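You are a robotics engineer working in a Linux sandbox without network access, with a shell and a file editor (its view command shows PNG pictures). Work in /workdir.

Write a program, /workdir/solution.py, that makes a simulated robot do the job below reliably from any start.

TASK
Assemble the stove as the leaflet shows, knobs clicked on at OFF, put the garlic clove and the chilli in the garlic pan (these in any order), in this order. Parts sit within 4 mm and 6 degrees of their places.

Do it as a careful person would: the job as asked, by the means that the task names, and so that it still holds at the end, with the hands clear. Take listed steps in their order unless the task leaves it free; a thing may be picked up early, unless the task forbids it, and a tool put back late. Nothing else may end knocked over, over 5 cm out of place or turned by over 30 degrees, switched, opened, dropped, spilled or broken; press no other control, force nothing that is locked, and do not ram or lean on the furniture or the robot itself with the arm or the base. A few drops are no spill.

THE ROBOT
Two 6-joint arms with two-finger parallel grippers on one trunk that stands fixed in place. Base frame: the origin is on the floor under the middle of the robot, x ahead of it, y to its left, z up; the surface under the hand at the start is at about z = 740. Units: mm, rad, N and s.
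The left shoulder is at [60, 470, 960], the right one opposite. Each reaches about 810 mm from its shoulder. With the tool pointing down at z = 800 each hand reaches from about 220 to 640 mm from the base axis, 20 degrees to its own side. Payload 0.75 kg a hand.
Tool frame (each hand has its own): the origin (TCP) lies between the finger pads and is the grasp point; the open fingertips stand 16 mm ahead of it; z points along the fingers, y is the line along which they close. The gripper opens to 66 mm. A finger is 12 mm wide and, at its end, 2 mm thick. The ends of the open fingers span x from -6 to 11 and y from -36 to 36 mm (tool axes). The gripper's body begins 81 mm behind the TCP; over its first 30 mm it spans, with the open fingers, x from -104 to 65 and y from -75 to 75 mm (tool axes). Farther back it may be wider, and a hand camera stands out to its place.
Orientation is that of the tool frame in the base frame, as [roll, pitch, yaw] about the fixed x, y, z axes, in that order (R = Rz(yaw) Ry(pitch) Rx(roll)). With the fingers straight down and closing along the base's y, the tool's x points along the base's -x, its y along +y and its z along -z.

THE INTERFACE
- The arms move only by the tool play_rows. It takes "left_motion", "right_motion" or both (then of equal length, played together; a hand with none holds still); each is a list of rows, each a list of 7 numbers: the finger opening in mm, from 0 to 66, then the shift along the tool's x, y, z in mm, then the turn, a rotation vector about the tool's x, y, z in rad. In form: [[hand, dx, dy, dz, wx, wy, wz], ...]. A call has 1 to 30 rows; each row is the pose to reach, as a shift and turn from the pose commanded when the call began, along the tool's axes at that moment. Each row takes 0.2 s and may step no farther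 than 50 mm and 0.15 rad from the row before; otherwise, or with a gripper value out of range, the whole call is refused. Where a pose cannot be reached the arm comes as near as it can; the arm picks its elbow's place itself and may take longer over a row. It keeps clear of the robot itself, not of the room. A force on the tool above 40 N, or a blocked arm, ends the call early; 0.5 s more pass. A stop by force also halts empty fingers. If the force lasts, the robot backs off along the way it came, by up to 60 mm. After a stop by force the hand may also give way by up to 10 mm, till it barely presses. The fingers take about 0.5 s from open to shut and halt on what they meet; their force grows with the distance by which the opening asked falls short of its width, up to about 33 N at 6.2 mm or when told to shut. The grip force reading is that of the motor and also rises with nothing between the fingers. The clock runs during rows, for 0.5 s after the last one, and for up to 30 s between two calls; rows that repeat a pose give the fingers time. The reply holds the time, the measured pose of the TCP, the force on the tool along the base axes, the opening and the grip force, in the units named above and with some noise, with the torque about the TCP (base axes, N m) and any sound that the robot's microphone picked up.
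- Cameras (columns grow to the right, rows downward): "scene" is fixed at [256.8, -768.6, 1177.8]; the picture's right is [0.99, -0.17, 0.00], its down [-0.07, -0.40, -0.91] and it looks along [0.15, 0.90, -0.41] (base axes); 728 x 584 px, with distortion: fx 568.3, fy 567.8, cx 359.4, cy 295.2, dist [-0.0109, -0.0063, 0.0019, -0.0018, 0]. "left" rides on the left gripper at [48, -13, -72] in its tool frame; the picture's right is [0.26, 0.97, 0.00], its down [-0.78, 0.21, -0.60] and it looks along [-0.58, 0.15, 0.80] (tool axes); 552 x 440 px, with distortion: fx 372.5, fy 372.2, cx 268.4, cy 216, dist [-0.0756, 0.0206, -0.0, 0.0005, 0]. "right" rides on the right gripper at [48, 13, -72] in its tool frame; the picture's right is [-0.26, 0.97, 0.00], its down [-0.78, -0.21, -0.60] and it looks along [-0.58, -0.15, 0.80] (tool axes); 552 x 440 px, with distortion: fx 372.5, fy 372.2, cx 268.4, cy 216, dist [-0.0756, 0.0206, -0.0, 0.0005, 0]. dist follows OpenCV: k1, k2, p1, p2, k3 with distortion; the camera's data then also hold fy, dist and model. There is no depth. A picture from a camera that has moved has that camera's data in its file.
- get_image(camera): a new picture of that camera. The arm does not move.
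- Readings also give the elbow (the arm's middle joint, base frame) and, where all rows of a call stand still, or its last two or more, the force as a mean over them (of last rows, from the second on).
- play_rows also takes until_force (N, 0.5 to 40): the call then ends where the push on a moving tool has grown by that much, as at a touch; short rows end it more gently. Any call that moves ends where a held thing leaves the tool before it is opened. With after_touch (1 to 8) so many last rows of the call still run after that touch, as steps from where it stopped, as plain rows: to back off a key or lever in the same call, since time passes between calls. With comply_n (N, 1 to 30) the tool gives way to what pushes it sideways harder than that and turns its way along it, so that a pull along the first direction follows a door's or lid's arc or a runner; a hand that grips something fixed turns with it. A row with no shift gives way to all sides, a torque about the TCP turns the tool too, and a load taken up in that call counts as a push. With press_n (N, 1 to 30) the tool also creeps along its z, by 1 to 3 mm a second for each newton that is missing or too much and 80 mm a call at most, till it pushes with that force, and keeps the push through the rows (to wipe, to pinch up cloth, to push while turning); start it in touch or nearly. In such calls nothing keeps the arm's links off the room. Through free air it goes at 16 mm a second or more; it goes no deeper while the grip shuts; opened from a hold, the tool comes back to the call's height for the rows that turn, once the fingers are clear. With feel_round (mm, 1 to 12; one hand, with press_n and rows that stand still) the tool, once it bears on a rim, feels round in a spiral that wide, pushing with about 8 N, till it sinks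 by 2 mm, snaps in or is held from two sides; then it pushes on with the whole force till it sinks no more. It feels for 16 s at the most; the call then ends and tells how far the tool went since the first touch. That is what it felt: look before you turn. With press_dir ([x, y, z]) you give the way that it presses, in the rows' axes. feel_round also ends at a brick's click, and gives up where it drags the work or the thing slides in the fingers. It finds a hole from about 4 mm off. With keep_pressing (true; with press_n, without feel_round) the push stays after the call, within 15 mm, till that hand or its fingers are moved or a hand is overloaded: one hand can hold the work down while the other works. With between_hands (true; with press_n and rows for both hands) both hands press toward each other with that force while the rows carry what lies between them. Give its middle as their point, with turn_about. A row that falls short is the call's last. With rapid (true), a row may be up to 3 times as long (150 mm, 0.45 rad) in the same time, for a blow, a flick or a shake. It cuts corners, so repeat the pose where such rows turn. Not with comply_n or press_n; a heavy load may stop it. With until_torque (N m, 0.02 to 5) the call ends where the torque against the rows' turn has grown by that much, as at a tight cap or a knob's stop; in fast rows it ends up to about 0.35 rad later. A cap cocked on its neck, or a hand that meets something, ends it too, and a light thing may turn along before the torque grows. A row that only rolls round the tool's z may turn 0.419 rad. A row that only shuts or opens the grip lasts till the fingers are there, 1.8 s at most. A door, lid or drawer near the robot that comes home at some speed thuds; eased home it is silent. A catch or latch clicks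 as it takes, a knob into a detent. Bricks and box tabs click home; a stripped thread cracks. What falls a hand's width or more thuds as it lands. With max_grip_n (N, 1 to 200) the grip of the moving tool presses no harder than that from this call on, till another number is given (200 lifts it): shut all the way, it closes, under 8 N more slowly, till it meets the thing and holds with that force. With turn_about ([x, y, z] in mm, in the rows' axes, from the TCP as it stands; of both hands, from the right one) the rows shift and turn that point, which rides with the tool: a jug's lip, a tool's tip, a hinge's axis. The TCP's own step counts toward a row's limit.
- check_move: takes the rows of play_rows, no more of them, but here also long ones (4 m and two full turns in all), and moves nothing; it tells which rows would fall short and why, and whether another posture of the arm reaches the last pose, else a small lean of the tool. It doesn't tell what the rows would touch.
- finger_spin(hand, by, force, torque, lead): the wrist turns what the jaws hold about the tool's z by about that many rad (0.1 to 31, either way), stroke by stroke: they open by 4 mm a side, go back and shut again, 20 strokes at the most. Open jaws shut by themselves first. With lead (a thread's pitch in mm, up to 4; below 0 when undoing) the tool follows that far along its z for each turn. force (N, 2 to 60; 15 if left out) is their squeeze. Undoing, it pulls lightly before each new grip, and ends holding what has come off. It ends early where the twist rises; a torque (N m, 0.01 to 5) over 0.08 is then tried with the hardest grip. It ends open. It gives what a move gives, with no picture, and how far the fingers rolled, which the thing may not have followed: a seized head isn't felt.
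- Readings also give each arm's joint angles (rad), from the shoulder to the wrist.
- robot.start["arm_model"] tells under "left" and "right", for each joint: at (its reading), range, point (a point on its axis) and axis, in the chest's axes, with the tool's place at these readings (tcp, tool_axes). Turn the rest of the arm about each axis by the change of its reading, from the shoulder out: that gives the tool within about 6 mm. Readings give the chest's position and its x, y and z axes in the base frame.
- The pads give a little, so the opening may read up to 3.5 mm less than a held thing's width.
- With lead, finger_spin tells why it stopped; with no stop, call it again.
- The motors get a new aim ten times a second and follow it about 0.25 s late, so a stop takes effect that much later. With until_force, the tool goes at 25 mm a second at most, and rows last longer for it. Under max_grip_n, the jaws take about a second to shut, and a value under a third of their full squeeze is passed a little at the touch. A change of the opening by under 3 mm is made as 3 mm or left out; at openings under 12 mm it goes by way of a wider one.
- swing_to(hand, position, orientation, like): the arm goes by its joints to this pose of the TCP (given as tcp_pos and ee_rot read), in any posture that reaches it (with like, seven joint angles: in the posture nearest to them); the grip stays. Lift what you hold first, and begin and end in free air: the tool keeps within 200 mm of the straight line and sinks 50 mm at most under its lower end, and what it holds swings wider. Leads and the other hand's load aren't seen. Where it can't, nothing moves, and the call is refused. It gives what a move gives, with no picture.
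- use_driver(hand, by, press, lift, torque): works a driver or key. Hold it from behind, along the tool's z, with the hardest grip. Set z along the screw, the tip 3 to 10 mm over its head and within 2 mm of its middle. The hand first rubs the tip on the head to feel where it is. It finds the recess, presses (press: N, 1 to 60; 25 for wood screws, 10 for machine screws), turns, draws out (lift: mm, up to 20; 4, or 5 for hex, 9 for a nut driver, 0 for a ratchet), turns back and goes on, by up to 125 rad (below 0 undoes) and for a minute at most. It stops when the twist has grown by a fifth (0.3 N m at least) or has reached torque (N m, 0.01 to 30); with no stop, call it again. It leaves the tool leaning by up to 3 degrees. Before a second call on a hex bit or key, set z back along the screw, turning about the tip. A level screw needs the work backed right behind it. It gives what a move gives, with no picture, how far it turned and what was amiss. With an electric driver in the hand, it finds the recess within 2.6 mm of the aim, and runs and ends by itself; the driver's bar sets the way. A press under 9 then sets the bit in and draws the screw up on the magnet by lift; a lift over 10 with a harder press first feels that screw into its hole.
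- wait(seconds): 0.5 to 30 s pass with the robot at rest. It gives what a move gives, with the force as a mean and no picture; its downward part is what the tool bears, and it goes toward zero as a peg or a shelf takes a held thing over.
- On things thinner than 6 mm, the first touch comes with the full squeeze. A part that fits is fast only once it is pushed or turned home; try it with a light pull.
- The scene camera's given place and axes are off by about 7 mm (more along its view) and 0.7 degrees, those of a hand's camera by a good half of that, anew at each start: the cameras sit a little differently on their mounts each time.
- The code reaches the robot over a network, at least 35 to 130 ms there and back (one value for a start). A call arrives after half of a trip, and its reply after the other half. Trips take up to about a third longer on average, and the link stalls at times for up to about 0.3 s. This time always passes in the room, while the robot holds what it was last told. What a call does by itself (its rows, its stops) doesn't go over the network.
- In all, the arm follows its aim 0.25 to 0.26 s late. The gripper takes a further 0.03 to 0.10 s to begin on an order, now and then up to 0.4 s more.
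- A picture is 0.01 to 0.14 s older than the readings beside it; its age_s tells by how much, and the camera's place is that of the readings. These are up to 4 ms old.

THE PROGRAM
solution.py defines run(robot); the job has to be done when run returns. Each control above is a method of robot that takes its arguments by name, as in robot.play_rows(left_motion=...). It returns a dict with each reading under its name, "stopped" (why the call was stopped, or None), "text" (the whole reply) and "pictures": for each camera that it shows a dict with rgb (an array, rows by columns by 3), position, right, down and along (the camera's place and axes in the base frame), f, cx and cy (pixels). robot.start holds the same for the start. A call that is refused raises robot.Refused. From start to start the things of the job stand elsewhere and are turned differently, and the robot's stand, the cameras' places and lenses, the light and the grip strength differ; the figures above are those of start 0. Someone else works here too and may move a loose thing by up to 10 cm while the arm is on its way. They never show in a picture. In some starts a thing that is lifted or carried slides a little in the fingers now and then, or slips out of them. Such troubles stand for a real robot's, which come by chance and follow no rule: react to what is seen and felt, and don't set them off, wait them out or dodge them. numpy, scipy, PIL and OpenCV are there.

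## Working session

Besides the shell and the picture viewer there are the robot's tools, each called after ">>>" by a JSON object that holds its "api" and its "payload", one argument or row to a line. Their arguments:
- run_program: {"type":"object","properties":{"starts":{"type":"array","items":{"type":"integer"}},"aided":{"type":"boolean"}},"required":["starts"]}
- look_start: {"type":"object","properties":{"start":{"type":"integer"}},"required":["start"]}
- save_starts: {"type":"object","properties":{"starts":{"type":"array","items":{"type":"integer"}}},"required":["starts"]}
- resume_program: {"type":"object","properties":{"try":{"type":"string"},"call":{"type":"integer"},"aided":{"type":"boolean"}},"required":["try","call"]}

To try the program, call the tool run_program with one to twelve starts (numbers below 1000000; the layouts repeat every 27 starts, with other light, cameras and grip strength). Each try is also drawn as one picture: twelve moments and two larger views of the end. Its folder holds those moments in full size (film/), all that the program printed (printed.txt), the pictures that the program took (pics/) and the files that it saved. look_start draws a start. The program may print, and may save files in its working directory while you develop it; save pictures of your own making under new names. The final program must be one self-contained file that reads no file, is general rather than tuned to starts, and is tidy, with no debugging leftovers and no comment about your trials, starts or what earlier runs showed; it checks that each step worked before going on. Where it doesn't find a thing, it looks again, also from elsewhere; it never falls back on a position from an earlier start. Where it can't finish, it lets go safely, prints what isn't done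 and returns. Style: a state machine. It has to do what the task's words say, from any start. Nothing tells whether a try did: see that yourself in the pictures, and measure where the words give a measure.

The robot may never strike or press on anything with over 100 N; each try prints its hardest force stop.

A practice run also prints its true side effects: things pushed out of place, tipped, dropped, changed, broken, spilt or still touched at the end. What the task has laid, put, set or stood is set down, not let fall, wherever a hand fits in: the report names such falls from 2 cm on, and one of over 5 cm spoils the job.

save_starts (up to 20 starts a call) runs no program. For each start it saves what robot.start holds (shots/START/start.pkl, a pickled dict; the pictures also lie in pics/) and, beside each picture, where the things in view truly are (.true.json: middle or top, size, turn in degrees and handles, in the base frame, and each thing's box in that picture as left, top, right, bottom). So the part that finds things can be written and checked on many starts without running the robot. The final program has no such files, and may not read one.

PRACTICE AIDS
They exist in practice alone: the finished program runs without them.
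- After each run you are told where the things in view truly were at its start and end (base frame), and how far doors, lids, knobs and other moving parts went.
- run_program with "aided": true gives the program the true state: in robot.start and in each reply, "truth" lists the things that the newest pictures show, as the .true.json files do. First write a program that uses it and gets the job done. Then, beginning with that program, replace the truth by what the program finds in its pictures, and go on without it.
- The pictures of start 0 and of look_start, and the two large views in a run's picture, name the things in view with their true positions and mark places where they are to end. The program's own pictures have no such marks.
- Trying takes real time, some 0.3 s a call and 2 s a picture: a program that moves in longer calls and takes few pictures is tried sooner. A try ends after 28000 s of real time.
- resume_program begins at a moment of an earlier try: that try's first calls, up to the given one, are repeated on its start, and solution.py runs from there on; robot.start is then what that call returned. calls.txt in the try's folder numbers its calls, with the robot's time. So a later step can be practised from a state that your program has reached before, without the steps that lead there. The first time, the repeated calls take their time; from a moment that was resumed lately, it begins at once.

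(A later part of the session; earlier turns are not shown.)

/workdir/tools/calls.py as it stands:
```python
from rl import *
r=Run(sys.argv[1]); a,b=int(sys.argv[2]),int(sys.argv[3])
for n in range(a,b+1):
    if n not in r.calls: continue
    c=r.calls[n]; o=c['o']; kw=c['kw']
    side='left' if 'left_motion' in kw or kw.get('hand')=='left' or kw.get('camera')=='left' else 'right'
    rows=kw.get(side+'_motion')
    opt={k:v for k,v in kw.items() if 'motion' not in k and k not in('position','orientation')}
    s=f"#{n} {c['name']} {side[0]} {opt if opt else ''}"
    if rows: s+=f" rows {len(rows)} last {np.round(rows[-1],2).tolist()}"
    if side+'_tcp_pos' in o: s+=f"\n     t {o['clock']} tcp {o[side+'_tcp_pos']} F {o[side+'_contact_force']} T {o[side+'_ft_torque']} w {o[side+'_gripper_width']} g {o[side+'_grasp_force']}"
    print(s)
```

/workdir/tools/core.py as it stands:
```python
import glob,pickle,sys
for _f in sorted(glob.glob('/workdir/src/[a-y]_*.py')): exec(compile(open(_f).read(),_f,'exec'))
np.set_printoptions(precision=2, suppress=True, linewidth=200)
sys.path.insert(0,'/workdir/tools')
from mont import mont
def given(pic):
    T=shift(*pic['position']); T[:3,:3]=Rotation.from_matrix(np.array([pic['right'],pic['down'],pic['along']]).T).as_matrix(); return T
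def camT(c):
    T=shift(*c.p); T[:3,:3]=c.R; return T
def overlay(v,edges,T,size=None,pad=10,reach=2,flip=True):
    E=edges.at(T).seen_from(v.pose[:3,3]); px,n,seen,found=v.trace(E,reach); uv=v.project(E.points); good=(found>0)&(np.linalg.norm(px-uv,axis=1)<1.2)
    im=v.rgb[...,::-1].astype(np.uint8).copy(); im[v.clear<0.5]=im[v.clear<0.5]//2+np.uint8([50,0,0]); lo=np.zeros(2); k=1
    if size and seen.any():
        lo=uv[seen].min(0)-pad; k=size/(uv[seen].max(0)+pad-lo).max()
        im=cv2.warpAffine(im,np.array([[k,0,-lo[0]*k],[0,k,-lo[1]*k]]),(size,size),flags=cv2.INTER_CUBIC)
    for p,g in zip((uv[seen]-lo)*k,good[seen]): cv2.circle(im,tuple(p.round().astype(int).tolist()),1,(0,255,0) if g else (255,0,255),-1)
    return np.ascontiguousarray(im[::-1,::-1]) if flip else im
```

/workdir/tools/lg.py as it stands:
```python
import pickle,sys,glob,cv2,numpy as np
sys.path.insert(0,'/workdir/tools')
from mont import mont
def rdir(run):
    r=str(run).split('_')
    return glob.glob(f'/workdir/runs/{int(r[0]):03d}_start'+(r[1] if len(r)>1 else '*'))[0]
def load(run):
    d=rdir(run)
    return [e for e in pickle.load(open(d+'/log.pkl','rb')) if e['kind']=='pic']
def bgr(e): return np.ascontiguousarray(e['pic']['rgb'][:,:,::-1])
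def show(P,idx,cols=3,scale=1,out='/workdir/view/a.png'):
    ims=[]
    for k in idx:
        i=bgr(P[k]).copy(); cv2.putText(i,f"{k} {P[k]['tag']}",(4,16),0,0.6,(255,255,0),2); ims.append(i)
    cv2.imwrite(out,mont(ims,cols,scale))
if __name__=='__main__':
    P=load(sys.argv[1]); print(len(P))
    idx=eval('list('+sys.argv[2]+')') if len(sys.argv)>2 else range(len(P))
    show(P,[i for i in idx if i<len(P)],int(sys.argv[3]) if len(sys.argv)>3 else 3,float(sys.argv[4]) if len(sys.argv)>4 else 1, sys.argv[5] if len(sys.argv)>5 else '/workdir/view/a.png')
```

View /workdir/runs/033_start124/film.png

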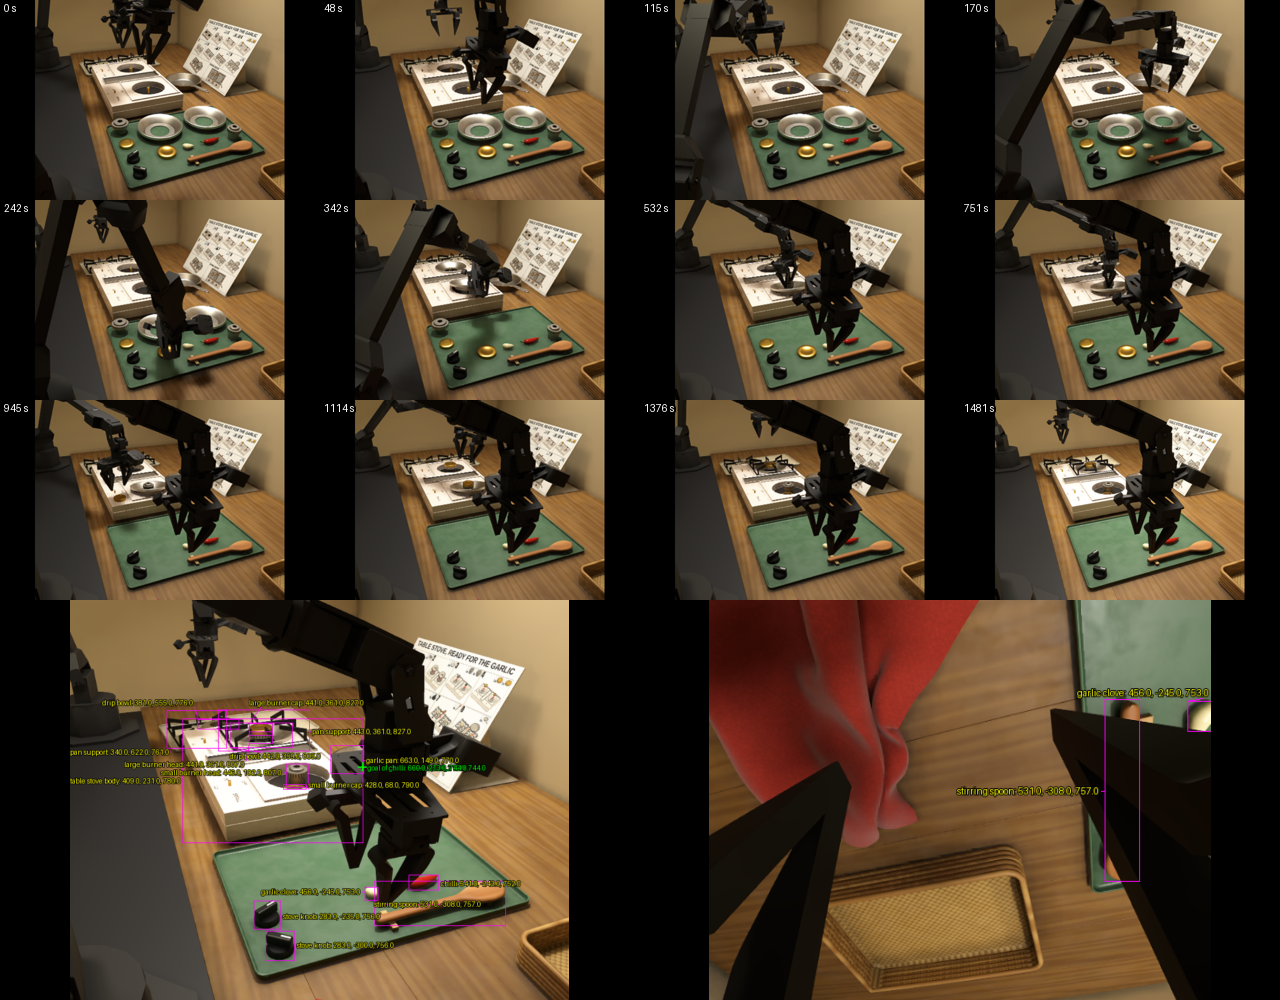

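```bash
cd /workdir; sed -n '/PLAN .*large burner head/,$p' runs/033_start124/out.txt | grep -v "bring " | cut -c1-200 | head -120
```

```text
#167 PLAN -> State.REVIEW large burner head on its jet
#168 REVIEW PLAN None
#167 t=366 PLAN large burner head on its jet try 1 left cost 1.8 tilt 8 from (-128.7 -308.5 743.3|-0.1 -0.1 -0) to (35.0 130.0 784.6|0.0 0.0 60) 
   #170 track d[0. 0. 0.] 0.99 (-129.6 -308.8 743.9|0.2 0.4 -0) was (0.9 0.3 -0.6|-0.1 -0.1 0) T(-131 -309 766|0 -91)
   #175 grasp CARRY w 53.8 8.9 (-1.1 -1.1 2.3|-0.4 0.5 -0)
   #179 load d[0. 0. 0.] 0.89  slid (-2.1 -3.2 2.3|0.1 0.7 -0) at (36.0 129.1 832.7|0.1 1.0 60) T(36 129 855|0 -30) w 53.8
   #181 load d[0. 0. 0.] 0.92  slid (-2.1 -3.2 2.3|0.2 0.7 -0) at (35.4 131.3 816.1|-0.1 0.2 60) T(35 131 838|1 -30) w 53.8
   #198 track d[-0.   0.2  0. ] 0.96 (35.9 130.1 785.2|-0.5 -0.0 60) was (-0.1 -0.7 -0.6|0.0 0.0 -0) T(35 130 807|0 -30)
   CHECK done 0.34
#198 PLAN -> State.REVIEW small burner head on its jet
#199 REVIEW PLAN None
#198 t=415 PLAN small burner head on its jet try 1 right cost 1.9 tilt 9 from (208.7 -477.3 744.0|-0.1 -0.0 -0) to (-102.0 -195.0 810.0|0.0 0.0 45) 
   #201 track d[0. 0. 0.] 0.90 (208.1 -476.7 744.9|-0.4 0.0 -0) was (0.6 -0.6 -0.9|-0.1 -0.0 0) T(203 -480 766|0 -91)
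   #206 grasp CARRY w 42.3 9.2 (1.1 0.3 1.0|-0.3 -0.2 0)
   #209 load d[ 0.4 -0.5 -0. ] 0.86  slid (1.6 0.7 -0.2|-0.8 -0.5 0) at (-103.9 -192.9 831.0|0.3 -0.4 45) T(-105 -193 853|1 -46) w 42.3
#217 t=448 PLAN small burner head on its jet try 2 left cost 0.5 tilt 0 from (-101.9 -195.4 810.0|0.0 0.0 45) to (35.0 -130.0 784.6|0.0 0.0 60) 
   #220 track d[ 0.1  0.2 -0.2] 0.93 (-103.3 -195.2 810.1|-0.2 0.2 45) was (1.3 -0.2 -0.1|0.0 0.0 -0) T(-104 -195 832|0 -46)
   #226 grasp CARRY w 42.3 7.2 (-0.1 -0.3 0.9|0.2 0.3 -0)
   #229 load d[0. 0. 0.] 0.89  slid (-0.3 -2.1 -0.1|0.7 1.1 -0) at (37.7 -128.2 833.2|-0.5 0.9 60) T(37 -128 855|0 -30) w 42.3
   #232 load d[0. 0. 0.] 0.89  slid (-0.3 -2.0 -0.0|0.7 1.0 -0) at (34.6 -129.1 815.7|0.0 -0.3 60) T(34 -129 838|1 -30) w 42.3
  #241 play_rows  ['the left tool went since the first touch: [-0.1, -0.5, -0.8]']
     #242 push 10: (1.3 -2.4 11.2|-1.2 0.3 1) [-1.9, 1.0, -2.5]
#243 TRY_AGAIN CARRY (34.6 -129.1 815.7|0.0 -0.3 60)
   #245 load d[0. 0. 0.] 0.76  slid (0.3 -0.6 0.6|-0.6 -2.0 -0) at (32.1 -129.4 835.6|2.1 -2.7 60) T(32 -130 858|5 -30) w 41.7
   #247 load d[0. 0. 0.] 0.81  slid (0.3 -0.3 0.7|-0.6 -2.2 -0) at (33.5 -129.4 817.2|0.2 -0.2 60) T(33 -130 839|2 -30) w 41.7
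  #255 play_rows  ['the left tool went since the first touch: [-0.2, -0.3, -1.4]']
     #256 push 10: (1.4 -2.3 11.0|-1.8 1.8 -1) [1.1, -2.5, -0.6]
#257 TRY_AGAIN CARRY (33.5 -129.4 817.2|0.2 -0.2 60)
   #259 load d[0. 0. 0.] 0.81  slid (1.1 1.0 1.8|-2.2 -5.2 -0) at (31.6 -126.4 833.7|1.8 -3.1 60) T(32 -128 856|5 -30) w 41.7
   #262 load d[0. 0. 0.] 0.86  slid (1.3 1.1 1.9|-2.5 -5.2 -0) at (34.9 -128.6 817.8|-0.2 -0.3 60) T(34 -129 840|1 -30) w 41.7
  #271 play_rows  ['the left tool went since the first touch: [-0.9, -0.5, -1.4]']
     #272 push 10: (1.6 -2.2 10.7|-1.5 1.0 -1) [1.1, -1.9, -0.4]
#273 TRY_AGAIN CARRY (34.9 -128.6 817.8|-0.2 -0.3 60)
   #275 load d[0.2 0.3 0. ] 0.84  slid (1.8 2.4 2.9|-3.7 -7.4 -0) at (-106.6 -193.2 836.2|0.3 -1.9 45) T(-107 -193 859|3 -46) w 41.7
#281 t=580 PLAN small burner head on its jet try 3 left cost 0.6 tilt 0 from (-101.8 -195.7 810.1|0.0 0.0 45) to (35.0 -130.0 784.6|0.0 0.0 60) 
   #283 track d[0. 0. 0.] 0.95 (-102.3 -194.2 810.2|-0.1 0.3 45) was (0.5 -1.5 -0.0|0.0 0.0 0) T(-103 -194 832|0 -45)
   #287 grasp CARRY w 42.3 8.1 (-0.4 -0.4 0.3|0.3 0.2 -0)
   #290 load d[0. 0. 0.] 0.93  slid (-2.1 -2.7 -0.3|0.7 0.6 -0) at (36.7 -130.7 830.7|-0.3 0.6 60) T(36 -131 853|0 -30) w 42.3
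   #292 load d[0. 0. 0.] 0.93  slid (-2.2 -2.7 -0.4|0.9 0.5 -0) at (33.8 -129.7 817.7|0.1 0.3 60) T(33 -130 840|1 -30) w 42.3
  #299 play_rows  ['the left tool went since the first touch: [0.9, -1.6, -1.4]']
     #300 push 10: (1.0 -3.6 11.9|0.3 0.5 -2) [-2.6, 2.5, -1.7]
#301 TRY_AGAIN CARRY (33.8 -129.7 817.7|0.1 0.3 60)
   #303 load d[0. 0. 0.] 0.86  slid (-0.3 -0.9 0.2|-3.0 -3.0 -0) at (34.3 -125.9 836.3|0.8 -4.8 60) T(34 -128 858|6 -29) w 41.7
   #306 load d[0. 0. 0.] 0.89  slid (-0.1 -0.4 0.2|-3.1 -3.7 -0) at (33.8 -129.4 817.2|0.6 -0.2 60) T(34 -130 839|1 -30) w 41.7
  #317 play_rows  ['the left tool went since the first touch: [0.5, -1.1, -1.2]']
     #318 push 10: (0.3 -3.5 11.1|0.5 0.6 -1) [-2.4, 0.9, -2.4]
#319 TRY_AGAIN CARRY (33.8 -129.4 817.2|0.6 -0.2 60)
   #321 load d[0. 0. 0.] 0.89  slid (1.1 0.4 0.9|-5.9 -5.8 -1) at (35.1 -127.2 835.2|0.2 -3.2 60) T(35 -129 857|4 -30) w 41.7
   #324 load d[0. 0. 0.] 0.90  slid (1.6 1.0 1.1|-6.4 -6.4 -1) at (35.2 -129.2 817.5|0.1 -0.6 60) T(35 -130 840|1 -30) w 41.7
  #335 play_rows  ['the left tool went since the first touch: [1.0, -1.6, -1.5]']
     #336 push 10: (0.4 -3.1 10.9|0.4 0.6 -1) [-1.7, 1.7, -2.1]
#337 TRY_AGAIN CARRY (35.2 -129.2 817.5|0.1 -0.6 60)
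   #339 load d[0. 0. 0.] 0.82  slid (3.1 2.4 2.0|-9.8 -9.5 -1) at (-103.4 -190.5 833.5|-0.4 -4.5 44) T(-104 -191 856|5 -45) w 41.7
#346 t=704 PLAN small burner head on its jet try 4 left cost 0.6 tilt 0 from (-102.9 -194.5 810.2|0.0 0.0 45) to (35.0 -130.0 784.6|0.0 0.0 60) 
   #348 track d[-0.   0.3 -0.3] 0.86 (-102.8 -192.5 809.9|-0.2 0.1 45) was (-0.1 -1.9 0.3|0.0 0.0 -0) T(-104 -192 832|0 -45)
   #354 grasp CARRY w 42.3 7.9 (-0.1 0.3 -0.7|0.2 -0.1 0)
   #357 load d[0. 0. 0.] 0.92  slid (0.7 -1.3 -1.2|0.2 0.8 0) at (38.0 -128.9 834.2|-0.7 0.6 60) T(37 -129 856|0 -30) w 42.3
   #361 load d[0. 0. 0.] 0.89  slid (0.8 -1.4 -1.3|0.1 0.9 0) at (34.9 -129.8 817.2|-0.1 -0.1 60) T(34 -130 839|1 -30) w 42.3
  #369 play_rows  ['the left tool went since the first touch: [0.9, -0.8, -1.4]']
     #370 push 10: (2.0 -1.6 10.7|-0.6 0.5 -2) [1.5, -1.0, 1.5]
#371 TRY_AGAIN CARRY (34.9 -129.8 817.2|-0.1 -0.1 60)
   #373 load d[0. 0. 0.] 0.84  slid (0.5 0.3 -0.7|0.4 -2.5 0) at (32.7 -129.7 833.5|2.8 -1.1 60) T(33 -130 856|4 -30) w 41.7
   #375 load d[0. 0. 0.] 0.89  slid (0.6 0.6 -0.5|0.1 -2.7 0) at (35.1 -131.0 816.6|-0.1 -0.4 60) T(34 -131 839|1 -31) w 41.7
  #386 play_rows  ['the left tool went since the first touch: [1.2, -1.0, -1.5]']
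     #387 push 10: (1.5 -1.1 10.7|0.5 -1.2 1) [-0.6, 0.8, -0.9]
#388 TRY_AGAIN CARRY (35.1 -131.0 816.6|-0.1 -0.4 60)
   #390 load d[0. 0. 0.] 0.84  slid (0.7 1.6 -0.1|0.1 -5.1 0) at (31.5 -129.9 832.4|2.2 -1.3 60) T(32 -130 855|4 -30) w 41.7
   #394 load d[0. 0. 0.] 0.88  slid (0.8 1.8 -0.0|-0.2 -5.2 0) at (34.1 -128.3 816.9|0.1 -0.4 60) T(33 -129 839|1 -30) w 41.7
   #408 track d[0. 0. 0.] 0.90 (35.1 -129.8 785.0|-0.6 0.1 60) was (0.5 -0.7 -0.4|0.0 0.0 -0) T(34 -130 807|0 -30)
   CHECK done 0.14
#408 PLAN -> State.REVIEW large burner cap on its head
   #410 track d[0.2 0.  0.1] 0.99 (34.7 130.2 785.2|-0.5 -0.1 60) was (1.2 -0.1 -0.0|-0.5 -0.0 -0) T(34 130 807|0 -39)
#409 REVIEW PLAN (34.7 130.2 785.2|-0.5 -0.1 60)
#410 t=813 PLAN large burner cap on its head try 1 right cost 1.6 tilt 0 from (-26.4 -472.0 743.8|-0.0 -0.1 -0) to (-102.0 -195.0 810.0|0.0 0.0 30) 
   #413 track d[0. 0. 0.] 0.94 (-26.7 -471.4 744.3|-0.6 0.2 0) was (0.3 -0.6 -0.5|-0.0 -0.1 -0) T(-32 -473 749|0 -91)
   #417 grasp CARRY w 57.7 6.7 (0.1 0.0 0.6|0.4 -0.2 0)
   #420 load d[-0.3 -0.7 -0.1] 0.95  slid (0.8 1.0 0.2|0.8 -0.1 0) at (-106.5 -193.0 834.5|0.2 0.6 30) T(-107 -192 840|0 -61) w 57.7
#431 t=849 PLAN large burner cap on its head try 2 left cost 0.6 tilt 0 from (-101.0 -193.4 810.0|0.0 0.0 30) to (35.0 130.0 821.8|0.0 0.0 75) 
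   #434 track d[-0.1  0.1 -0. ] 0.93 (-101.4 -191.7 809.9|-0.0 -0.4 30) was (0.4 -1.7 0.1|0.0 0.0 0) T(-102 -191 815|0 -61)
   #437 grasp CARRY w 57.7 6.2 (0.0 0.5 0.6|-0.0 0.1 0)
   #440 load d[0. 0. 0.] 0.92  slid (0.3 -0.1 1.7|0.1 -0.9 -0) at (34.9 131.2 852.4|1.1 -0.2 75) T(36 131 857|0 -16) w 57.7
   #442 load d[0. 0. 0.] 0.97  slid (0.3 -0.1 2.5|0.3 1.3 -0) at (35.1 131.4 835.6|-1.9 0.8 75) T(36 131 840|1 -16) w 57.7
  #446 play_rows  ['the left tool went since the first touch: [-3.8, 0.2, -3.5]']
     #447 push 10: (-1.8 -0.5 0.1|-1.6 0.7 1) [1.3, -0.7, 0.0]
   #451 track d[0.1 0.  0.1] 0.92 (33.7 129.9 822.9|-1.3 -0.6 76) was (-0.6 -0.4 -1.1|0.0 0.0 -0) T(34 129 827|0 -15)
   CHECK done 0.45
#451 PLAN -> State.REVIEW small burner cap on its head
   #453 track d[0. 0. 0.] 0.93 (35.0 -129.8 785.1|-0.6 0.2 60) was (0.1 0.0 -0.1|-0.6 0.1 0) T(34 -130 807|0 -30)
#452 REVIEW PLAN (35.0 -129.8 785.1|-0.6 0.2 60)
#453 t=903 PLAN small burner cap on its head try 1 right cost 2.1 tilt 0 from (-129.9 -388.7 744.4|-0.1 0.0 0) to (-102.0 -195.0 810.0|0.0 0.0 15) 
   #456 track d[0. 0. 0.] 0.94 (-128.1 -387.9 745.5|-0.6 0.3 0) was (-1.8 -0.8 -1.1|-0.1 0.0 -0) T(-133 -389 749|0 -91)
   #459 grasp CARRY w 45.9 9.2 (0.6 0.0 1.1|-0.0 -0.2 0)
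   #462 load d[-0.9 -0.3  0.2] 0.89  slid (0.6 0.5 0.9|0.2 -0.4 0) at (-104.2 -197.0 831.1|0.8 0.5 15) T(-104 -197 834|1 -76) w 45.9
#469 t=935 PLAN small burner cap on its head try 2 left cost 0.6 tilt 0 from (-100.0 -193.7 810.0|0.0 0.0 15) to (35.0 -130.0 821.8|0.0 0.0 30) 
   #472 track d[ 0.   0.3 -0.1] 0.92 (-99.9 -193.5 811.9|-0.1 -0.4 15) was (-0.2 -0.3 -1.9|0.0 0.0 0) T(-100 -193 815|0 -76)
   #475 grasp CARRY w 45.4 4.7 (-0.0 0.0 0.6|0.1 0.0 -0)
   #478 load d[0. 0. 0.] 0.92  slid (0.5 -0.6 0.7|-0.1 0.7 -0) at (38.9 -129.6 854.2|-0.7 0.6 30) T(39 -130 857|0 -61) w 45.4
   #481 load d[0. 0. 0.] 0.94  slid (0.5 -0.5 0.7|-0.1 0.4 -0) at (34.3 -128.8 835.6|0.0 -0.4 30) T(34 -130 839|1 -61) w 45.4
   #490 track d[-0.1 -0.   0. ] 0.90 (34.9 -130.6 822.1|0.9 -0.7 30) was (0.4 0.3 -0.3|0.0 0.0 -0) T(35 -131 827|0 -61)
   CHECK done 0.25
#490 PLAN -> State.REVIEW pan support over the large burner
   #492 track d[ 0.2 -0.1  0.1] NONE 0.26 (35.8 128.0 793.1|0.5 -0.1 60) T(-22 324 776|176 116)
   #494 track d[0.  0.1 0. ] NONE 0.24 (35.8 128.0 793.1|0.5 -0.1 60) T(-22 324 776|176 116)
   #496 track d[ 0.2 -0.1  0.1] NONE 0.32 (35.8 128.0 793.1|0.5 -0.1 60) T(-22 324 776|176 116)
   #499 track d[-0.1  0.2 -0. ] NONE 0.27 (35.8 128.0 793.1|0.5 -0.1 60) T(-22 324 776|176 116)
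#491 REVIEW CHECK (35.8 128.0 793.1|0.5 -0.1 60)
   #501 track d[0.1 0.  0.1] NONE 0.20 (35.8 128.0 793.1|0.5 -0.1 60) T(-22 324 776|176 116)
   #503 track d[ 0.  0. -0.] NONE 0.23 (35.8 128.0 793.1|0.5 -0.1 60) T(-22 324 776|176 116)
   #505 track d[ 0.3 -0.2  0.1] NONE 0.31 (35.8 128.0 793.1|0.5 -0.1 60) T(-22 324 776|176 116)
   #508 track d[-0.   0.1 -0. ] NONE 0.21 (35.8 128.0 793.1|0.5 -0.1 60) T(-22 324 776|176 116)
   CHECK FAILED SEEK 0.66
  #512 EXAMINE g1 0.55 mid(39 126 760) lean 3 -> None T(-22 324 776|176 116)
  #536 EXAMINE g1 0.84 mid(33 -144 812) lean 11 -> g1 0.89 mid(33 -143 814) lean 10 T(32 -144 813|10 -98)
#509 SEEK PLAN (32.7 -145.7 800.6|1.1 9.9 91)
#541 t=1120 PLAN drip bowl in the large well try 4 left cost 2.9 tilt 37 from (32.7 -145.7 800.6|1.1 9.9 91) to (35.0 130.0 792.2|0.0 0.0 -60) 
   #543 track d[-0.2  0.2 -0. ] 0.71 (32.9 -145.4 800.0|1.8 10.1 91) was (-0.1 -0.3 0.6|1.1 9.9 -0) T(32 -144 813|10 -98)
   #547 grasp CARRY w 9.8 33.3 (-1.3 -0.3 0.7|0.1 0.2 0)
   #551 load d[0. 0. 0.] 0.84  slid (-11.9 10.9 -25.4|15.2 -16.3 2) at (34.6 133.8 851.3|-7.0 -21.6 -58) T(33 127 862|24 113) w 6.7
   #558 load d[0. 0. 0.] 0.69 UNSEEN slid (-7.6 5.5 -14.4|8.4 -9.6 0) at (35.1 131.3 811.4|-4.0 -12.1 -60) T(35 127 823|14 112) w 7.3
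   #570 track d[0.1 0.  0. ] 0.80 (34.9 127.5 793.0|0.2 0.4 -60) was (0.3 1.2 -0.8|0.0 0.0 -0) T(35 127 805|0 112)
```

```bash
cd /workdir/tools; OMP_NUM_THREADS=1 python t43.py 33_124 "drip bowl" 200 700 | cut -c1-200 | head -50; cat t43.py
```

```text
200 ['[  34. -128.  805.] y-62.0 t0 [792.0, 819.0]', '[ 36. 128. 805.] y-33.0 t0 [792.0, 819.0]']
237 ['[  33. -145.  813.] y-97.0 t12 [783.0, 843.0]', '[-40. 290. 811.] y111.0 t164 [772.0, 850.0]']
238 ['[  33. -145.  813.] y-97.0 t12 [783.0, 843.0]', '[-22. 324. 776.] y117.0 t176 [756.0, 795.0]']
241 ['[  33. -145.  813.] y-98.0 t11 [784.0, 842.0]', '[-22. 324. 776.] y117.0 t176 [756.0, 795.0]']
255 ['[  33. -145.  813.] y-97.0 t12 [784.0, 843.0]', '[-22. 324. 776.] y117.0 t176 [756.0, 795.0]']
270 ['[  33. -145.  813.] y-97.0 t12 [783.0, 843.0]', '[-22. 324. 776.] y117.0 t176 [756.0, 795.0]']
300 ['[  33. -145.  813.] y-97.0 t12 [784.0, 843.0]', '[-22. 324. 776.] y117.0 t176 [756.0, 795.0]']
316 ['[  33. -145.  813.] y-97.0 t12 [783.0, 843.0]', '[-22. 324. 776.] y117.0 t176 [756.0, 795.0]']
318 ['[  33. -145.  813.] y-97.0 t12 [784.0, 843.0]', '[-22. 324. 776.] y117.0 t176 [756.0, 795.0]']
334 ['[  33. -145.  813.] y-97.0 t12 [783.0, 843.0]', '[-22. 324. 776.] y117.0 t176 [756.0, 795.0]']
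336 ['[  33. -145.  813.] y-97.0 t12 [784.0, 843.0]', '[-22. 324. 776.] y117.0 t176 [756.0, 795.0]']
368 ['[  33. -145.  813.] y-97.0 t12 [783.0, 843.0]', '[-22. 324. 776.] y117.0 t176 [756.0, 795.0]']
371 ['[  33. -145.  813.] y-97.0 t12 [784.0, 843.0]', '[-22. 324. 776.] y117.0 t176 [756.0, 795.0]']
385 ['[  33. -145.  813.] y-97.0 t12 [783.0, 843.0]', '[-22. 324. 776.] y117.0 t176 [756.0, 795.0]']
386 ['[  33. -145.  813.] y-97.0 t11 [784.0, 842.0]', '[-22. 324. 776.] y117.0 t176 [756.0, 795.0]']
388 ['[  33. -145.  813.] y-97.0 t11 [785.0, 842.0]', '[-22. 324. 776.] y117.0 t176 [756.0, 795.0]']
402 ['[  33. -145.  813.] y-97.0 t11 [785.0, 841.0]', '[-22. 324. 776.] y117.0 t176 [756.0, 795.0]']
403 ['[  32. -144.  813.] y-97.0 t11 [785.0, 841.0]', '[-22. 324. 776.] y117.0 t176 [756.0, 795.0]']
404 ['[  32. -144.  813.] y-97.0 t10 [786.0, 840.0]', '[-22. 324. 776.] y117.0 t176 [756.0, 795.0]']
547 ['[  33. -143.  814.] y-98.0 t9 [788.0, 840.0]', '[-22. 324. 776.] y117.0 t176 [756.0, 795.0]']
548 ['[  31. -142.  820.] y-97.0 t15 [782.0, 858.0]', '[-22. 324. 776.] y117.0 t176 [756.0, 795.0]']
549 ['[-14.  48. 906.] y45.0 t49 [816.0, 996.0]', '[-22. 324. 776.] y117.0 t176 [756.0, 795.0]']
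550 ['[ 33. 127. 862.] y114.0 t24 [807.0, 917.0]', '[-22. 324. 776.] y117.0 t176 [756.0, 795.0]']
552 ['[ 34. 125. 846.] y114.0 t23 [792.0, 900.0]', '[-22. 324. 776.] y117.0 t176 [756.0, 795.0]']
553 ['[ 34. 126. 832.] y114.0 t20 [782.0, 882.0]', '[-22. 324. 776.] y117.0 t176 [756.0, 795.0]']
554 ['[ 34. 127. 823.] y113.0 t13 [785.0, 861.0]', '[-22. 324. 776.] y117.0 t176 [756.0, 795.0]']
555 ['[ 35. 127. 824.] y113.0 t14 [785.0, 863.0]', '[-22. 324. 776.] y117.0 t176 [756.0, 795.0]']
556 ['[ 35. 127. 824.] y113.0 t14 [785.0, 862.0]', '[-22. 324. 776.] y117.0 t176 [756.0, 795.0]']
557 ['[ 35. 127. 823.] y113.0 t14 [785.0, 861.0]', '[-22. 324. 776.] y117.0 t176 [756.0, 795.0]']
559 ['[ 35. 128. 822.] y113.0 t12 [786.0, 857.0]', '[-22. 324. 776.] y117.0 t176 [756.0, 795.0]']
560 ['[ 36. 128. 821.] y113.0 t12 [786.0, 857.0]', '[-22. 324. 776.] y117.0 t176 [756.0, 795.0]']
561 ['[ 36. 129. 814.] y113.0 t7 [788.0, 840.0]', '[-22. 324. 776.] y117.0 t176 [756.0, 795.0]']
562 ['[ 36. 129. 813.] y112.0 t6 [789.0, 837.0]', '[-22. 324. 776.] y117.0 t176 [756.0, 795.0]']
563 ['[ 36. 131. 810.] y113.0 t4 [790.0, 830.0]', '[-22. 324. 776.] y117.0 t176 [756.0, 795.0]']
564 ['[ 35. 127. 805.] y113.0 t0 [792.0, 819.0]', '[-22. 324. 776.] y117.0 t176 [756.0, 795.0]']
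from rl import *
r=Run(sys.argv[1]); name=sys.argv[2]; last=None
for n in sorted(r.calls):
    if n<int(sys.argv[3]) or n>int(sys.argv[4]): continue
    ts=[t for t in r.calls[n]['o'].get('truth',[]) or [] if t['name']==name]
    s=['%s y%s t%s %s'%(apply(inverse(r.S),t.get('centre',t.get('top'))).round(0),t['yaw'],t.get('tilt'),t.get('foot_top_z')) for t in ts]
    if s and s!=last: print(n,s); last=s
```

```bash
cd /workdir/tools; OMP_NUM_THREADS=1 python calls.py 33_124 230 242; cat t90.py; OMP_NUM_THREADS=1 python t43.py 33_124 "small burner head" 230 245;  OMP_NUM_THREADS=1 python t43.py 33_124 "large burner head" 195 245; OMP_NUM_THREADS=1 python t43.py 33_124 "table stove body" 0 700; cat rl.py
```

```text
#230 play_rows l  rows 3 last [0.0, -2.68, -5.28, 12.62, -0.01, 0.0, 0.01]
     t 472.6 tcp [444.5, 103.8, 855.2] F [-4.3, 4.0, -1.2] T [0.02, 0.04, -0.03] w 42.3 g 6.8
#231 play_rows l  rows 2 last [0.0, 0.72, 5.25, -12.26, -0.0, -0.02, -0.01]
     t 473.5 tcp [446.3, 104.9, 855.1] F [4.9, -5.5, -2.4] T [0.08, 0.0, -0.02] w 42.3 g 7.0
#232 get_image l {'camera': 'left'}
#233 play_rows l  rows 2 last [0.0, 0.7, -3.35, 15.75, 0.01, 0.02, 0.01]
     t 474.8 tcp [447.7, 102.7, 854.8] F [0.7, -1.0, 0.3] T [0.06, 0.03, 0.02] w 42.3 g 7.0
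#234 play_rows l  rows 2 last [0.0, -0.2, -0.13, -13.83, -0.0, -0.02, -0.0]
     t 475.8 tcp [447.0, 104.0, 855.1] F [4.2, -4.4, -2.3] T [-0.05, -0.02, -0.01] w 42.3 g 6.2
#235 play_rows l  rows 2 last [0.0, 0.81, 0.49, 0.88, -0.0, 0.0, 0.0]
     t 476.8 tcp [445.8, 105.1, 853.4] F [6.4, -6.4, -1.6] T [-0.01, 0.07, -0.02] w 42.3 g 7.0
#236 play_rows l  rows 3 last [0.0, 2.45, 0.34, 21.21, -0.0, 0.03, -0.0]
     t 478.0 tcp [446.4, 104.7, 848.2] F [1.3, -0.9, 0.7] T [0.06, -0.03, 0.01] w 42.3 g 6.5
#237 play_rows l  rows 2 last [0.0, -0.14, 0.18, 3.99, 0.0, -0.0, -0.0]
     t 478.9 tcp [445.9, 104.9, 844.8] F [1.0, -0.8, 0.7] T [0.0, -0.01, 0.01] w 42.3 g 6.7
#238 play_rows l  rows 3 last [0.0, -4.28, -0.14, -0.3, -0.0, -0.01, -0.0]
     t 480.1 tcp [446.8, 104.4, 841.8] F [-3.5, 3.6, 0.2] T [0.03, 0.09, 0.02] w 42.3 g 6.9
#239 play_rows l  rows 3 last [0.0, 4.12, -0.53, 8.23, 0.0, 0.01, -0.0]
     t 481.3 tcp [446.3, 104.1, 836.9] F [0.8, 0.1, 1.3] T [0.06, 0.01, -0.03] w 42.3 g 7.6
#240 play_rows l  rows 3 last [0.0, -0.13, 0.4, 4.0, -0.0, 0.0, 0.0]
     t 482.5 tcp [447.4, 103.3, 835.6] F [2.2, -0.3, 5.9] T [0.12, 0.07, -0.02] w 42.3 g 6.9
#241 play_rows l {'press_n': 10, 'press_dir': [-0.00792821271515046, -0.006593926927492115, 0.9999468303719043], 'max_grip_n': 200, 'feel_round': 4} rows 10 last [0.0, 0.0, 0.0, 0.0, 0.0, 0.0, 0.0]
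     t 499.2 tcp [447.0, 103.2, 834.6] F [8.9, -4.6, 4.8] T [0.13, -0.12, -0.06] w 41.7 g 32.1
#242 swing_to l {'hand': 'left'}
     t 500.1 tcp [447.0, 103.0, 835.1] F [-1.9, 1.0, -2.5] T [-0.14, -0.11, -0.02] w 41.7 g 32.1
"""seated bowls that later moved"""
from rl import *
import os
tot=0
for d in sorted(glob.glob('/workdir/runs/0*_start*')):
    if not os.path.exists(d+'/log.pkl') or int(d.split('/')[-1][:3])<14: continue
    try: r=Run(d.split('/')[-1].replace('start','').lstrip('0'))
    except Exception as e: continue
    seated={}; ev=[]
    for n in sorted(r.calls):
        T=r.calls[n]['o'].get('truth') or []
        b=[t for t in T if t['name']=='table stove body']
        for t in T:
            if t['name']!='drip bowl': continue
            p=apply(inverse(r.S),t['centre'])
            for s in (1,-1):
                dd=p-[35,130*s,805]
                if np.linalg.norm(dd[:2])<25 and abs(dd[2])<15:
                    ok=abs(dd[2])<1 and not t.get('tilt')
                    if ok: seated[s]=seated.get(s,0)+1
                    elif seated.get(s,0)>25 and (dd[2]>2): ev.append((n,s,dd.round(0).tolist(),t.get('tilt'))); seated[s]=0
    tot+=len(seated)>0
    if ev: print(d[-14:],ev)
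print(tot)
230 ['[  32. -131.  838.] y-30.0 t1 [815.0, 860.0]']
231 ['[  34. -129.  838.] y-29.0 t1 [815.0, 860.0]']
233 ['[  35. -132.  838.] y-30.0 t1 [816.0, 860.0]']
234 ['[  34. -130.  838.] y-30.0 t1 [815.0, 860.0]']
235 ['[  33. -129.  836.] y-30.0 t1 [814.0, 858.0]']
236 ['[  34. -130.  831.] y-30.0 t1 [809.0, 853.0]']
237 ['[  34. -130.  828.] y-30.0 t1 [805.0, 850.0]']
238 ['[  35. -131.  825.] y-30.0 t2 [802.0, 847.0]']
239 ['[  34. -131.  820.] y-30.0 t1 [798.0, 842.0]']
240 ['[  35. -131.  818.] y-30.0 t2 [796.0, 841.0]']
241 ['[  35. -132.  818.] y-29.0 t4 [795.0, 842.0]']
242 ['[  35. -131.  819.] y-29.0 t4 [795.0, 843.0]']
243 ['[  34. -131.  839.] y-28.0 t4 [816.0, 863.0]']
244 ['[  32. -130.  858.] y-29.0 t5 [833.0, 882.0]']
195 ['[ 35. 130. 807.] y-29.0 t0 [785.0, 828.0]']
237 ['[ 34. 130. 807.] y-38.0 t0 [785.0, 828.0]']
1 ['[  0.   0. 780.] y-89.0 t0 [740.0, 821.0]']
from core import *
import json
from lg import rdir
class Run:
    def __init__(s,name):
        s.dir=rdir(name); s.log=pickle.load(open(s.dir+'/log.pkl','rb')); s.start=int(s.dir.split('start')[1])
        s.calls={e['n']:e for e in s.log if e['t']=='call'}
        s.views={}
        for e in s.log:
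            if e['t']=='view': s.views[(e['n'],e['side'])]=e
        from lay import truth
        s.t0=truth(s.start%27); b=s.t0['table stove body'][0]; s.S=upright(b[0],b[1],0,np.radians(b[3]+90))
    def pic(s,n,side):
        if n==0: f=f'{s.dir}/pics/000_{side}'
        else:
            fs=sorted((x for x in glob.glob(s.dir+'/pics/*.png') if not x.split('/')[-1].startswith('000_')),key=lambda x:int(x.split('/')[-1].split('_')[0])); ns=[k for k in sorted(s.calls) if s.calls[k]['name']=='get_image']
            f=fs[ns.index(n)][:-4]; assert f.endswith(side)
        p=json.load(open(f+'.json')); p['rgb']=cv2.imread(f+'.png')[...,::-1].copy(); return p
    def view(s,n,side=None):
        side=side or s.calls[n]['kw']['camera']; e=s.views[(n,side)]; tool=e['pose']@inverse(e['mount'])
        v=View(s.pic(n,side),e['pose']).without(apply(tool,h) for h in finger_pair(FINGER_HULL,e['width'])); v.tool=tool; v.e=e; v.n=n; return v
    def truth(s,n=None):
        out=[]
        for t in s.calls[n]['o'].get('truth',[]):
            if 'centre' in t: out.append((t['name'],apply(inverse(s.S),t['centre']),np.radians(t.get('yaw',0))-heading(s.S),t))
        return out
def label(im,t):
    im=np.ascontiguousarray(im); cv2.putText(im,str(t),(4,14),0,0.5,(0,0,0),3); cv2.putText(im,str(t),(4,14),0,0.5,(255,255,0),1); return im
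class Fake:
    def __init__(s,st): s.start=pickle.load(open(f'/workdir/shots/{st%27}/start.pkl','rb'))
def recal(r,side,verbose=False):
    a=Arm(Fake(r.start),side); ks=[k for k,s in sorted(r.views) if s==side and not r.views[(k,s)].get('tag')]
    if side=='left': ks=ks[:10]
    shots=[(r.pic(k,side),r.views[(k,side)]['joints']) for k in ks]
    a.calibration.origin=r.views[(ks[-1],side)]['foot']; a.calibration.adopt(a.calibration.errors); n=calibrate(a,shots); a.ks=ks; a.shots=shots
    return a
def survey(name):
    import os
    r=Run(name); f=f'/workdir/view/cal_{name}.pkl'
    if not os.path.exists(f): pickle.dump({s:(lambda c:(c.origin,c.errors))(recal(r,s).calibration) for s in ('left','right')},open(f,'wb'))
    C=pickle.load(open(f,'rb')); out=[]
    for (n,side),e in sorted(r.views.items()):
        if e.get('tag'):
            a=Arm(Fake(r.start),side); a.calibration.origin=C[side][0]; a.calibration.adopt(C[side][1]); v=a.view(r.pic(n,side),e['joints']); v.n=n; v.side=side; out.append(v)
    return r,out
def tr(r):
    return [(k,apply(inverse(r.S),p[:3]),np.radians(p[3])-heading(r.S)) for k,l in r.t0.items() for p in l]
```

```bash
cd /workdir/tools; OMP_NUM_THREADS=1 python t90.py
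```

```text
ns/017_start18 [(320, -1, [-2.0, 1.0, 6.0], 5)]
ns/018_start10 [(228, -1, [-6.0, -5.0, 4.0], 2), (272, -1, [2.0, -16.0, 8.0], 12)]
uns/018_start2 [(278, -1, [-7.0, -9.0, 6.0], 6)]
uns/018_start6 [(272, -1, [1.0, -10.0, 5.0], 5)]
s/029_start114 [(254, -1, [-4.0, 9.0, 6.0], 6), (254, 1, [-9.0, 4.0, 6.0], 6)]
s/033_start124 [(237, -1, [-2.0, -15.0, 8.0], 12), (561, 1, [1.0, -1.0, 9.0], 7)]
72
```

```bash
cd /workdir; cat src/g_setup.py; sed -n 1,140p src/e_parts.py
```

```text
# ---------------------------------------------------------------- finding the stove and calibrating the arms on it

def match_fingers(pictures, side):
    """The camera's pose in the tool frame, from the outline of the open fingers in several pictures."""
    brightest = dict(pictures[0], rgb=np.max([picture["rgb"] for picture in pictures], axis=0))
    spread = (3.5, 2.5, 4, 0.004, 0.004, 0.004)
    return View(brightest, MOUNTS[side]).locate(finger_edges(OPEN), spread, (35, 25, 16, 8, 4, 2))


def locate_roughly(view, stove):
    """Locates the camera in the stove's frame, given a rough pose of the stove."""
    view = copy.copy(view)
    view.pose = inverse(stove) @ view.pose
    return view.locate(STOVE, (20, 20, 15, 0.08, 0.08, 0.08), (30, 20, 12, 6, 3, 2))


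def evidence(match):
    return match.seen * (match.found - 0.5)


def find_stove(views):
    """The stove's pose that the views agree on best, or None."""
    best, least, stances = None, 0.2, headings(np.arange(-4, 5) / 10)
    for view in views:
        eye, along = view.pose[:3, 3], view.pose[:3, 2]
        middle = eye + along * (TOP_Z - eye[2]) / along[2]
        for stove in view.search(STOVE[::2], (middle[0], middle[1], 0), 330, stances, 7, 6, 0.15):
            total = sum(max(0, evidence(locate_roughly(other, stove))) for other in views)
            if total > least:
                best, least = stove, total
    return best


def sight_stove(view, trusted):
    """Locates the camera by the bare stove, or gives None; unless its pose is trusted, the stove is sought."""
    if trusted:
        match = view.locate(STOVE, (5, 5, 5, 0.02, 0.02, 0.02), (12, 6, 3, 2))
    else:
        stoves = [np.eye(4)] + view.search(STOVE[::2], (0, 0, 0), 70, headings((-0.08, 0, 0.08)), 6, 3, 0.1)
        match = max((locate_roughly(view, stove) for stove in stoves), key=evidence)
    return match if match.seen > 0.1 and match.found > 0.7 else None


def calibrate(arm, shots):
    """Fits the arm's calibration to (picture, joints) pairs; tells how many of them show the stove."""
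    arm.calibration.finger_match = match_fingers([picture for picture, _ in shots], arm.side)
    for trusted in (False, True):
        matches = [(joints, sight_stove(arm.view(picture, joints), trusted)) for picture, joints in shots]
        sightings = [(joints, match) for joints, match in matches if match]
        arm.calibration.solve(sightings)
    return len(sightings)


CALIBRATION_VIEWS = {
    "left": [((35, -130), 260, 0.7, -0.2), ((-60, -130), 230, -0.5, -0.5), ((20, -130), 230, 0.0, 0.35),
             ((0, 0), 300, -1.2, -0.1), ((35, 130), 250, 1.2, -0.3), ((35, 130), 250, -0.3, 0.4),
             ((-40, 130), 280, 0.0, -0.6), ((0, 100), 280, 2.0, -0.2), ((0, -100), 280, 2.6, 0.2),
             ((0, -100), 280, -2.6, -0.1)],
    "right": [((-40, -170), 330, 0.0, 0.1), ((-100, -190), 230, 0.5, 0.3), ((20, -170), 300, -0.6, 0.4),
              ((-90, -200), 220, -0.3, 0.6), ((0, -160), 350, 0.9, 0.2), ((-120, -220), 260, 0.0, -0.2),
              ((35, -150), 300, 0.2, 0.75), ((-50, -160), 280, 2.6, 0.2), ((-50, -160), 280, 2.0, -0.2),
              ((-50, -160), 280, -2.6, -0.1)]}


# ---------------------------------------------------------------- the kinds of parts

class Solid:
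    """An upright block with rounded corners in its owner's frame, or a ring round a hollow that flares upward."""

    def __init__(self, top, radius=0.0, half=(0, 0), at=(0, 0), yaw=0.0, hollow=-np.inf, flare=0.0):
        self.top, self.radius, self.half, self.hollow, self.flare = top, radius, np.array(half), hollow, flare
        self.pose = turn(z=yaw) @ shift(*at)

    def distance(self, points):
        local = (points - self.pose[:3, 3]) @ self.pose[:3, :3]
        plan, heights = local[:, :2], local[:, 2]
        beyond = np.abs(plan) - self.half
        aside = np.linalg.norm(np.maximum(beyond, 0), axis=1) + np.minimum(beyond.max(1), 0) - self.radius
        within = (self.hollow + self.flare * heights - np.linalg.norm(plan, axis=1)) / np.hypot(1, self.flare)
        return np.max([aside, within, heights - self.top, -heights], 0)

    def corners(self):
        ways = apply(turn(z=np.pi / 16), circle(1, 0))
        plan = ways * self.radius + np.sign(ways) * np.r_[self.half, 0]
        if self.half.any():
            plan = path(plan, step=25, closed=True).points
        return apply(self.pose, np.r_[plan, plan + [0, 0, self.top]])


def pinch(point, past, tilt=0.0, slope=0.0):
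    """Tool pose that pinches across y at a point, with the fingertips that far past it.

    The fingers lean by tilt about the line of closing, and that line rises toward -y by slope.
    """
    return shift(*point) @ turn(x=-slope) @ turn(y=tilt) @ DOWN @ shift(-PADS_X, 0, past - TIPS_Z)


def pinches(point, lowest, ways, tilts):
    """Level pinches round a point whose fingertips reach down to the height lowest."""
    return [upright(*point, way) @ pinch((0, 0, 0), (point[2] - lowest - 5 * abs(np.sin(tilt))) / np.cos(tilt), tilt)
            for way in ways for tilt in tilts]


def rim_pinches(radius, height, past, slope, bearings, tilts):
    """Pinches on a sloping wall, with the hand either way round."""
    return [turn(z=bearing - np.pi / 2) @ pinch((0, radius, height), past, tilt, slope)
            @ shift(PADS_X) @ turn(z=flip) @ shift(-PADS_X)
            for bearing in bearings for tilt in tilts for flip in (0, np.pi)]


def slope_of(grasp):
    return np.arcsin(abs(grasp[2, 1]))


ROUND = np.arange(24) * np.pi / 12
BOTH_WAYS = (0, np.pi)
TILTS = (0, -0.15, 0.15, -0.3, 0.3, -0.45, -0.58, -0.7, -0.82)


class Kind:
    """What a sort of part looks like, the room that it takes and how it is held.

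    A mark is the part of its edges that tells the heading of an otherwise round thing; slack is by how many
    mm its outline may differ from the model, and hue bounds the ratios of red to green and to blue on it.
    A thing that is held by its rim droops till the rim has about the slope hang, and lands on its far edge
    first, whose radius and height are its heel. An open-work thing has bars that fingers can reach between,
    and a light one lines up with fingers that close on it askew.
    """

    def __init__(self, name, edges, solids, grasps, width, gape, period=0.0, mark=None, slack=0.4, hue=None,
                 contrast=0.03, force=200.0, levels=(TRAY_Z, TOP_Z), hang=None, heel=None, rim=None, guesses=4,
                 bars=None, light=False):
        self.name, self.body, self.mark, self.solids, self.grasps = name, edges, mark, solids, grasps
        self.width, self.gape, self.period, self.slack, self.hue, self.force = width, gape, period, slack, hue, force
        self.contrast, self.levels, self.hang, self.edges = contrast, levels, hang, edges + mark if mark else edges
        self.heel, self.rim, self.bars, self.light = heel, rim, bars or solids, light
        self.corners = np.concatenate([solid.corners() for solid in solids])
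        self.radius = np.linalg.norm(self.corners[:, :2], axis=1).max()
        self.height = self.corners[:, 2].max()
        self.focus = (self.corners.min(0) + self.corners.max(0)) / 2
        self.cell = float(np.clip(np.linalg.norm(edges.points[:, :2], axis=1).max() / 18, 1.3, 3.0))
        self.pattern = self.edges[::max(1, len(self.edges.points) // 90) | 1]
        self.stances = headings(np.arange(0, period, min(0.2, 2.2 * self.cell / self.radius)) if period else [0.0])
        self.guises, self.guesses, self.sway, self.odds, self.waist = [self], guesses, 0.01, 0.0, None

    def may_lie(self, tilts, spins=(0.0,), **changes):
        """Adds the guise of such a thing after a fall, leaning by one of the tilts after a spin about its own axis.

        A guise with a waist has to be stood up again: it is pinched at that height, and falls onto its foot
        when it is let go leaning by less than its tipping.
        """
        guise = copy.copy(self)
        guise.stances, guise.guesses, guise.sway, guise.odds = [], 12, 0.12, -0.08
        vars(guise).update(changes)
        for tilt, spin in itertools.product(tilts, spins):
            pose = turn(x=tilt) @ turn(z=spin) @ shift(z=-self.height / 2)
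            pose[2, 3] -= apply(pose, guise.corners)[:, 2].min()
            count = max(21, 2.2 * self.radius / self.cell) if self.period else 1 + 21 * np.sin(tilt)
            guise.stances += [yaw @ pose for yaw in headings(np.linspace(0, 2 * np.pi, round(count), endpoint=False))]
        self.guises.append(guise)

    def may_topple(self, figure, tilts, spins=(0.0,), **changes):
        self.may_lie(tilts, spins, **dict(
            dict(edges=figure, pattern=figure, body=figure, mark=None, corners=np.concatenate(figure.pieces),
                 cell=1.6, guesses=120, slack=0.7, force=15.0), **changes))

    def opening(self, twist):
        """How wide the fingers are opened that come at the thing askew by this angle."""
        return min(OPEN, self.gape + self.radius * np.sin(abs(twist)))

    def reaches(self, view, pose, miss):
        """How many pixels to seek for the edges, round by round, if the pose may be that many mm off."""
        scale = view.lens[0, 0] / np.linalg.norm(view.pose[:3, 3] - pose[:3, 3])
        last = max(2.0, self.slack * scale / 0.6)
        return np.geomspace(max(miss * scale, 2 * last), last, 4)

    def refine(self, views, pose, spread):
        spread = np.array(spread) * [1, 1, 1, 1, 1, 1 if self.period else 1e-3]
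        return fit(views, self.edges, pose, spread, self.reaches(views[0], pose, 1.5 * spread[0]))

    def merit(self, view, match, share=0.77):
        """From 0 to 1: how sure it is that the match shows such a thing, of which that share should be in view."""
        seen, found = match.shares(slice(len(self.body.points)), self.contrast)
        points = apply(match.pose, self.body.points)
        if self.hue and view.off_hue(view.project(points), self.hue).sum() >= 0.55 * view.shows(points).sum():
            return 0.0
        return found * min(1.0, 0.5 + 0.5 * seen / share) * (seen > 0.3 * share)

    def marked(self, match):
        """From 0 to 1: how sure the heading of the match is; it is enough that one kind of the mark's edges shows."""
        kinds = self.mark.kinds if self.mark else ()
        shares = (match.shares(len(self.body.points) + np.flatnonzero(kinds == kind), 0.08) for kind in set(kinds))
        return max((found * min(1.0, 2 * seen) for seen, found in shares), default=1.0)

    def candidates(self, view, centre, radius):
        """Things of this kind that seem to stand about centre, the best first."""
        things, spread = [], (3 if self.waist else 4,) * 2 + (1.3 + 20 * self.sway, self.sway, self.sway, 0.15)
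        for pose in view.search(self.pattern, centre, radius, self.stances, self.cell, self.guesses, 0.5, self.hue):
            match = self.refine([view], pose, spread)
            if self.mark and self.period and self.merit(view, match) > 0.4:
                foot = match.pose[:3, 3]
                turned = [self.refine([view], upright(*foot, heading(guess)), (2, 2, 1, self.sway, self.sway, 0.15))
```

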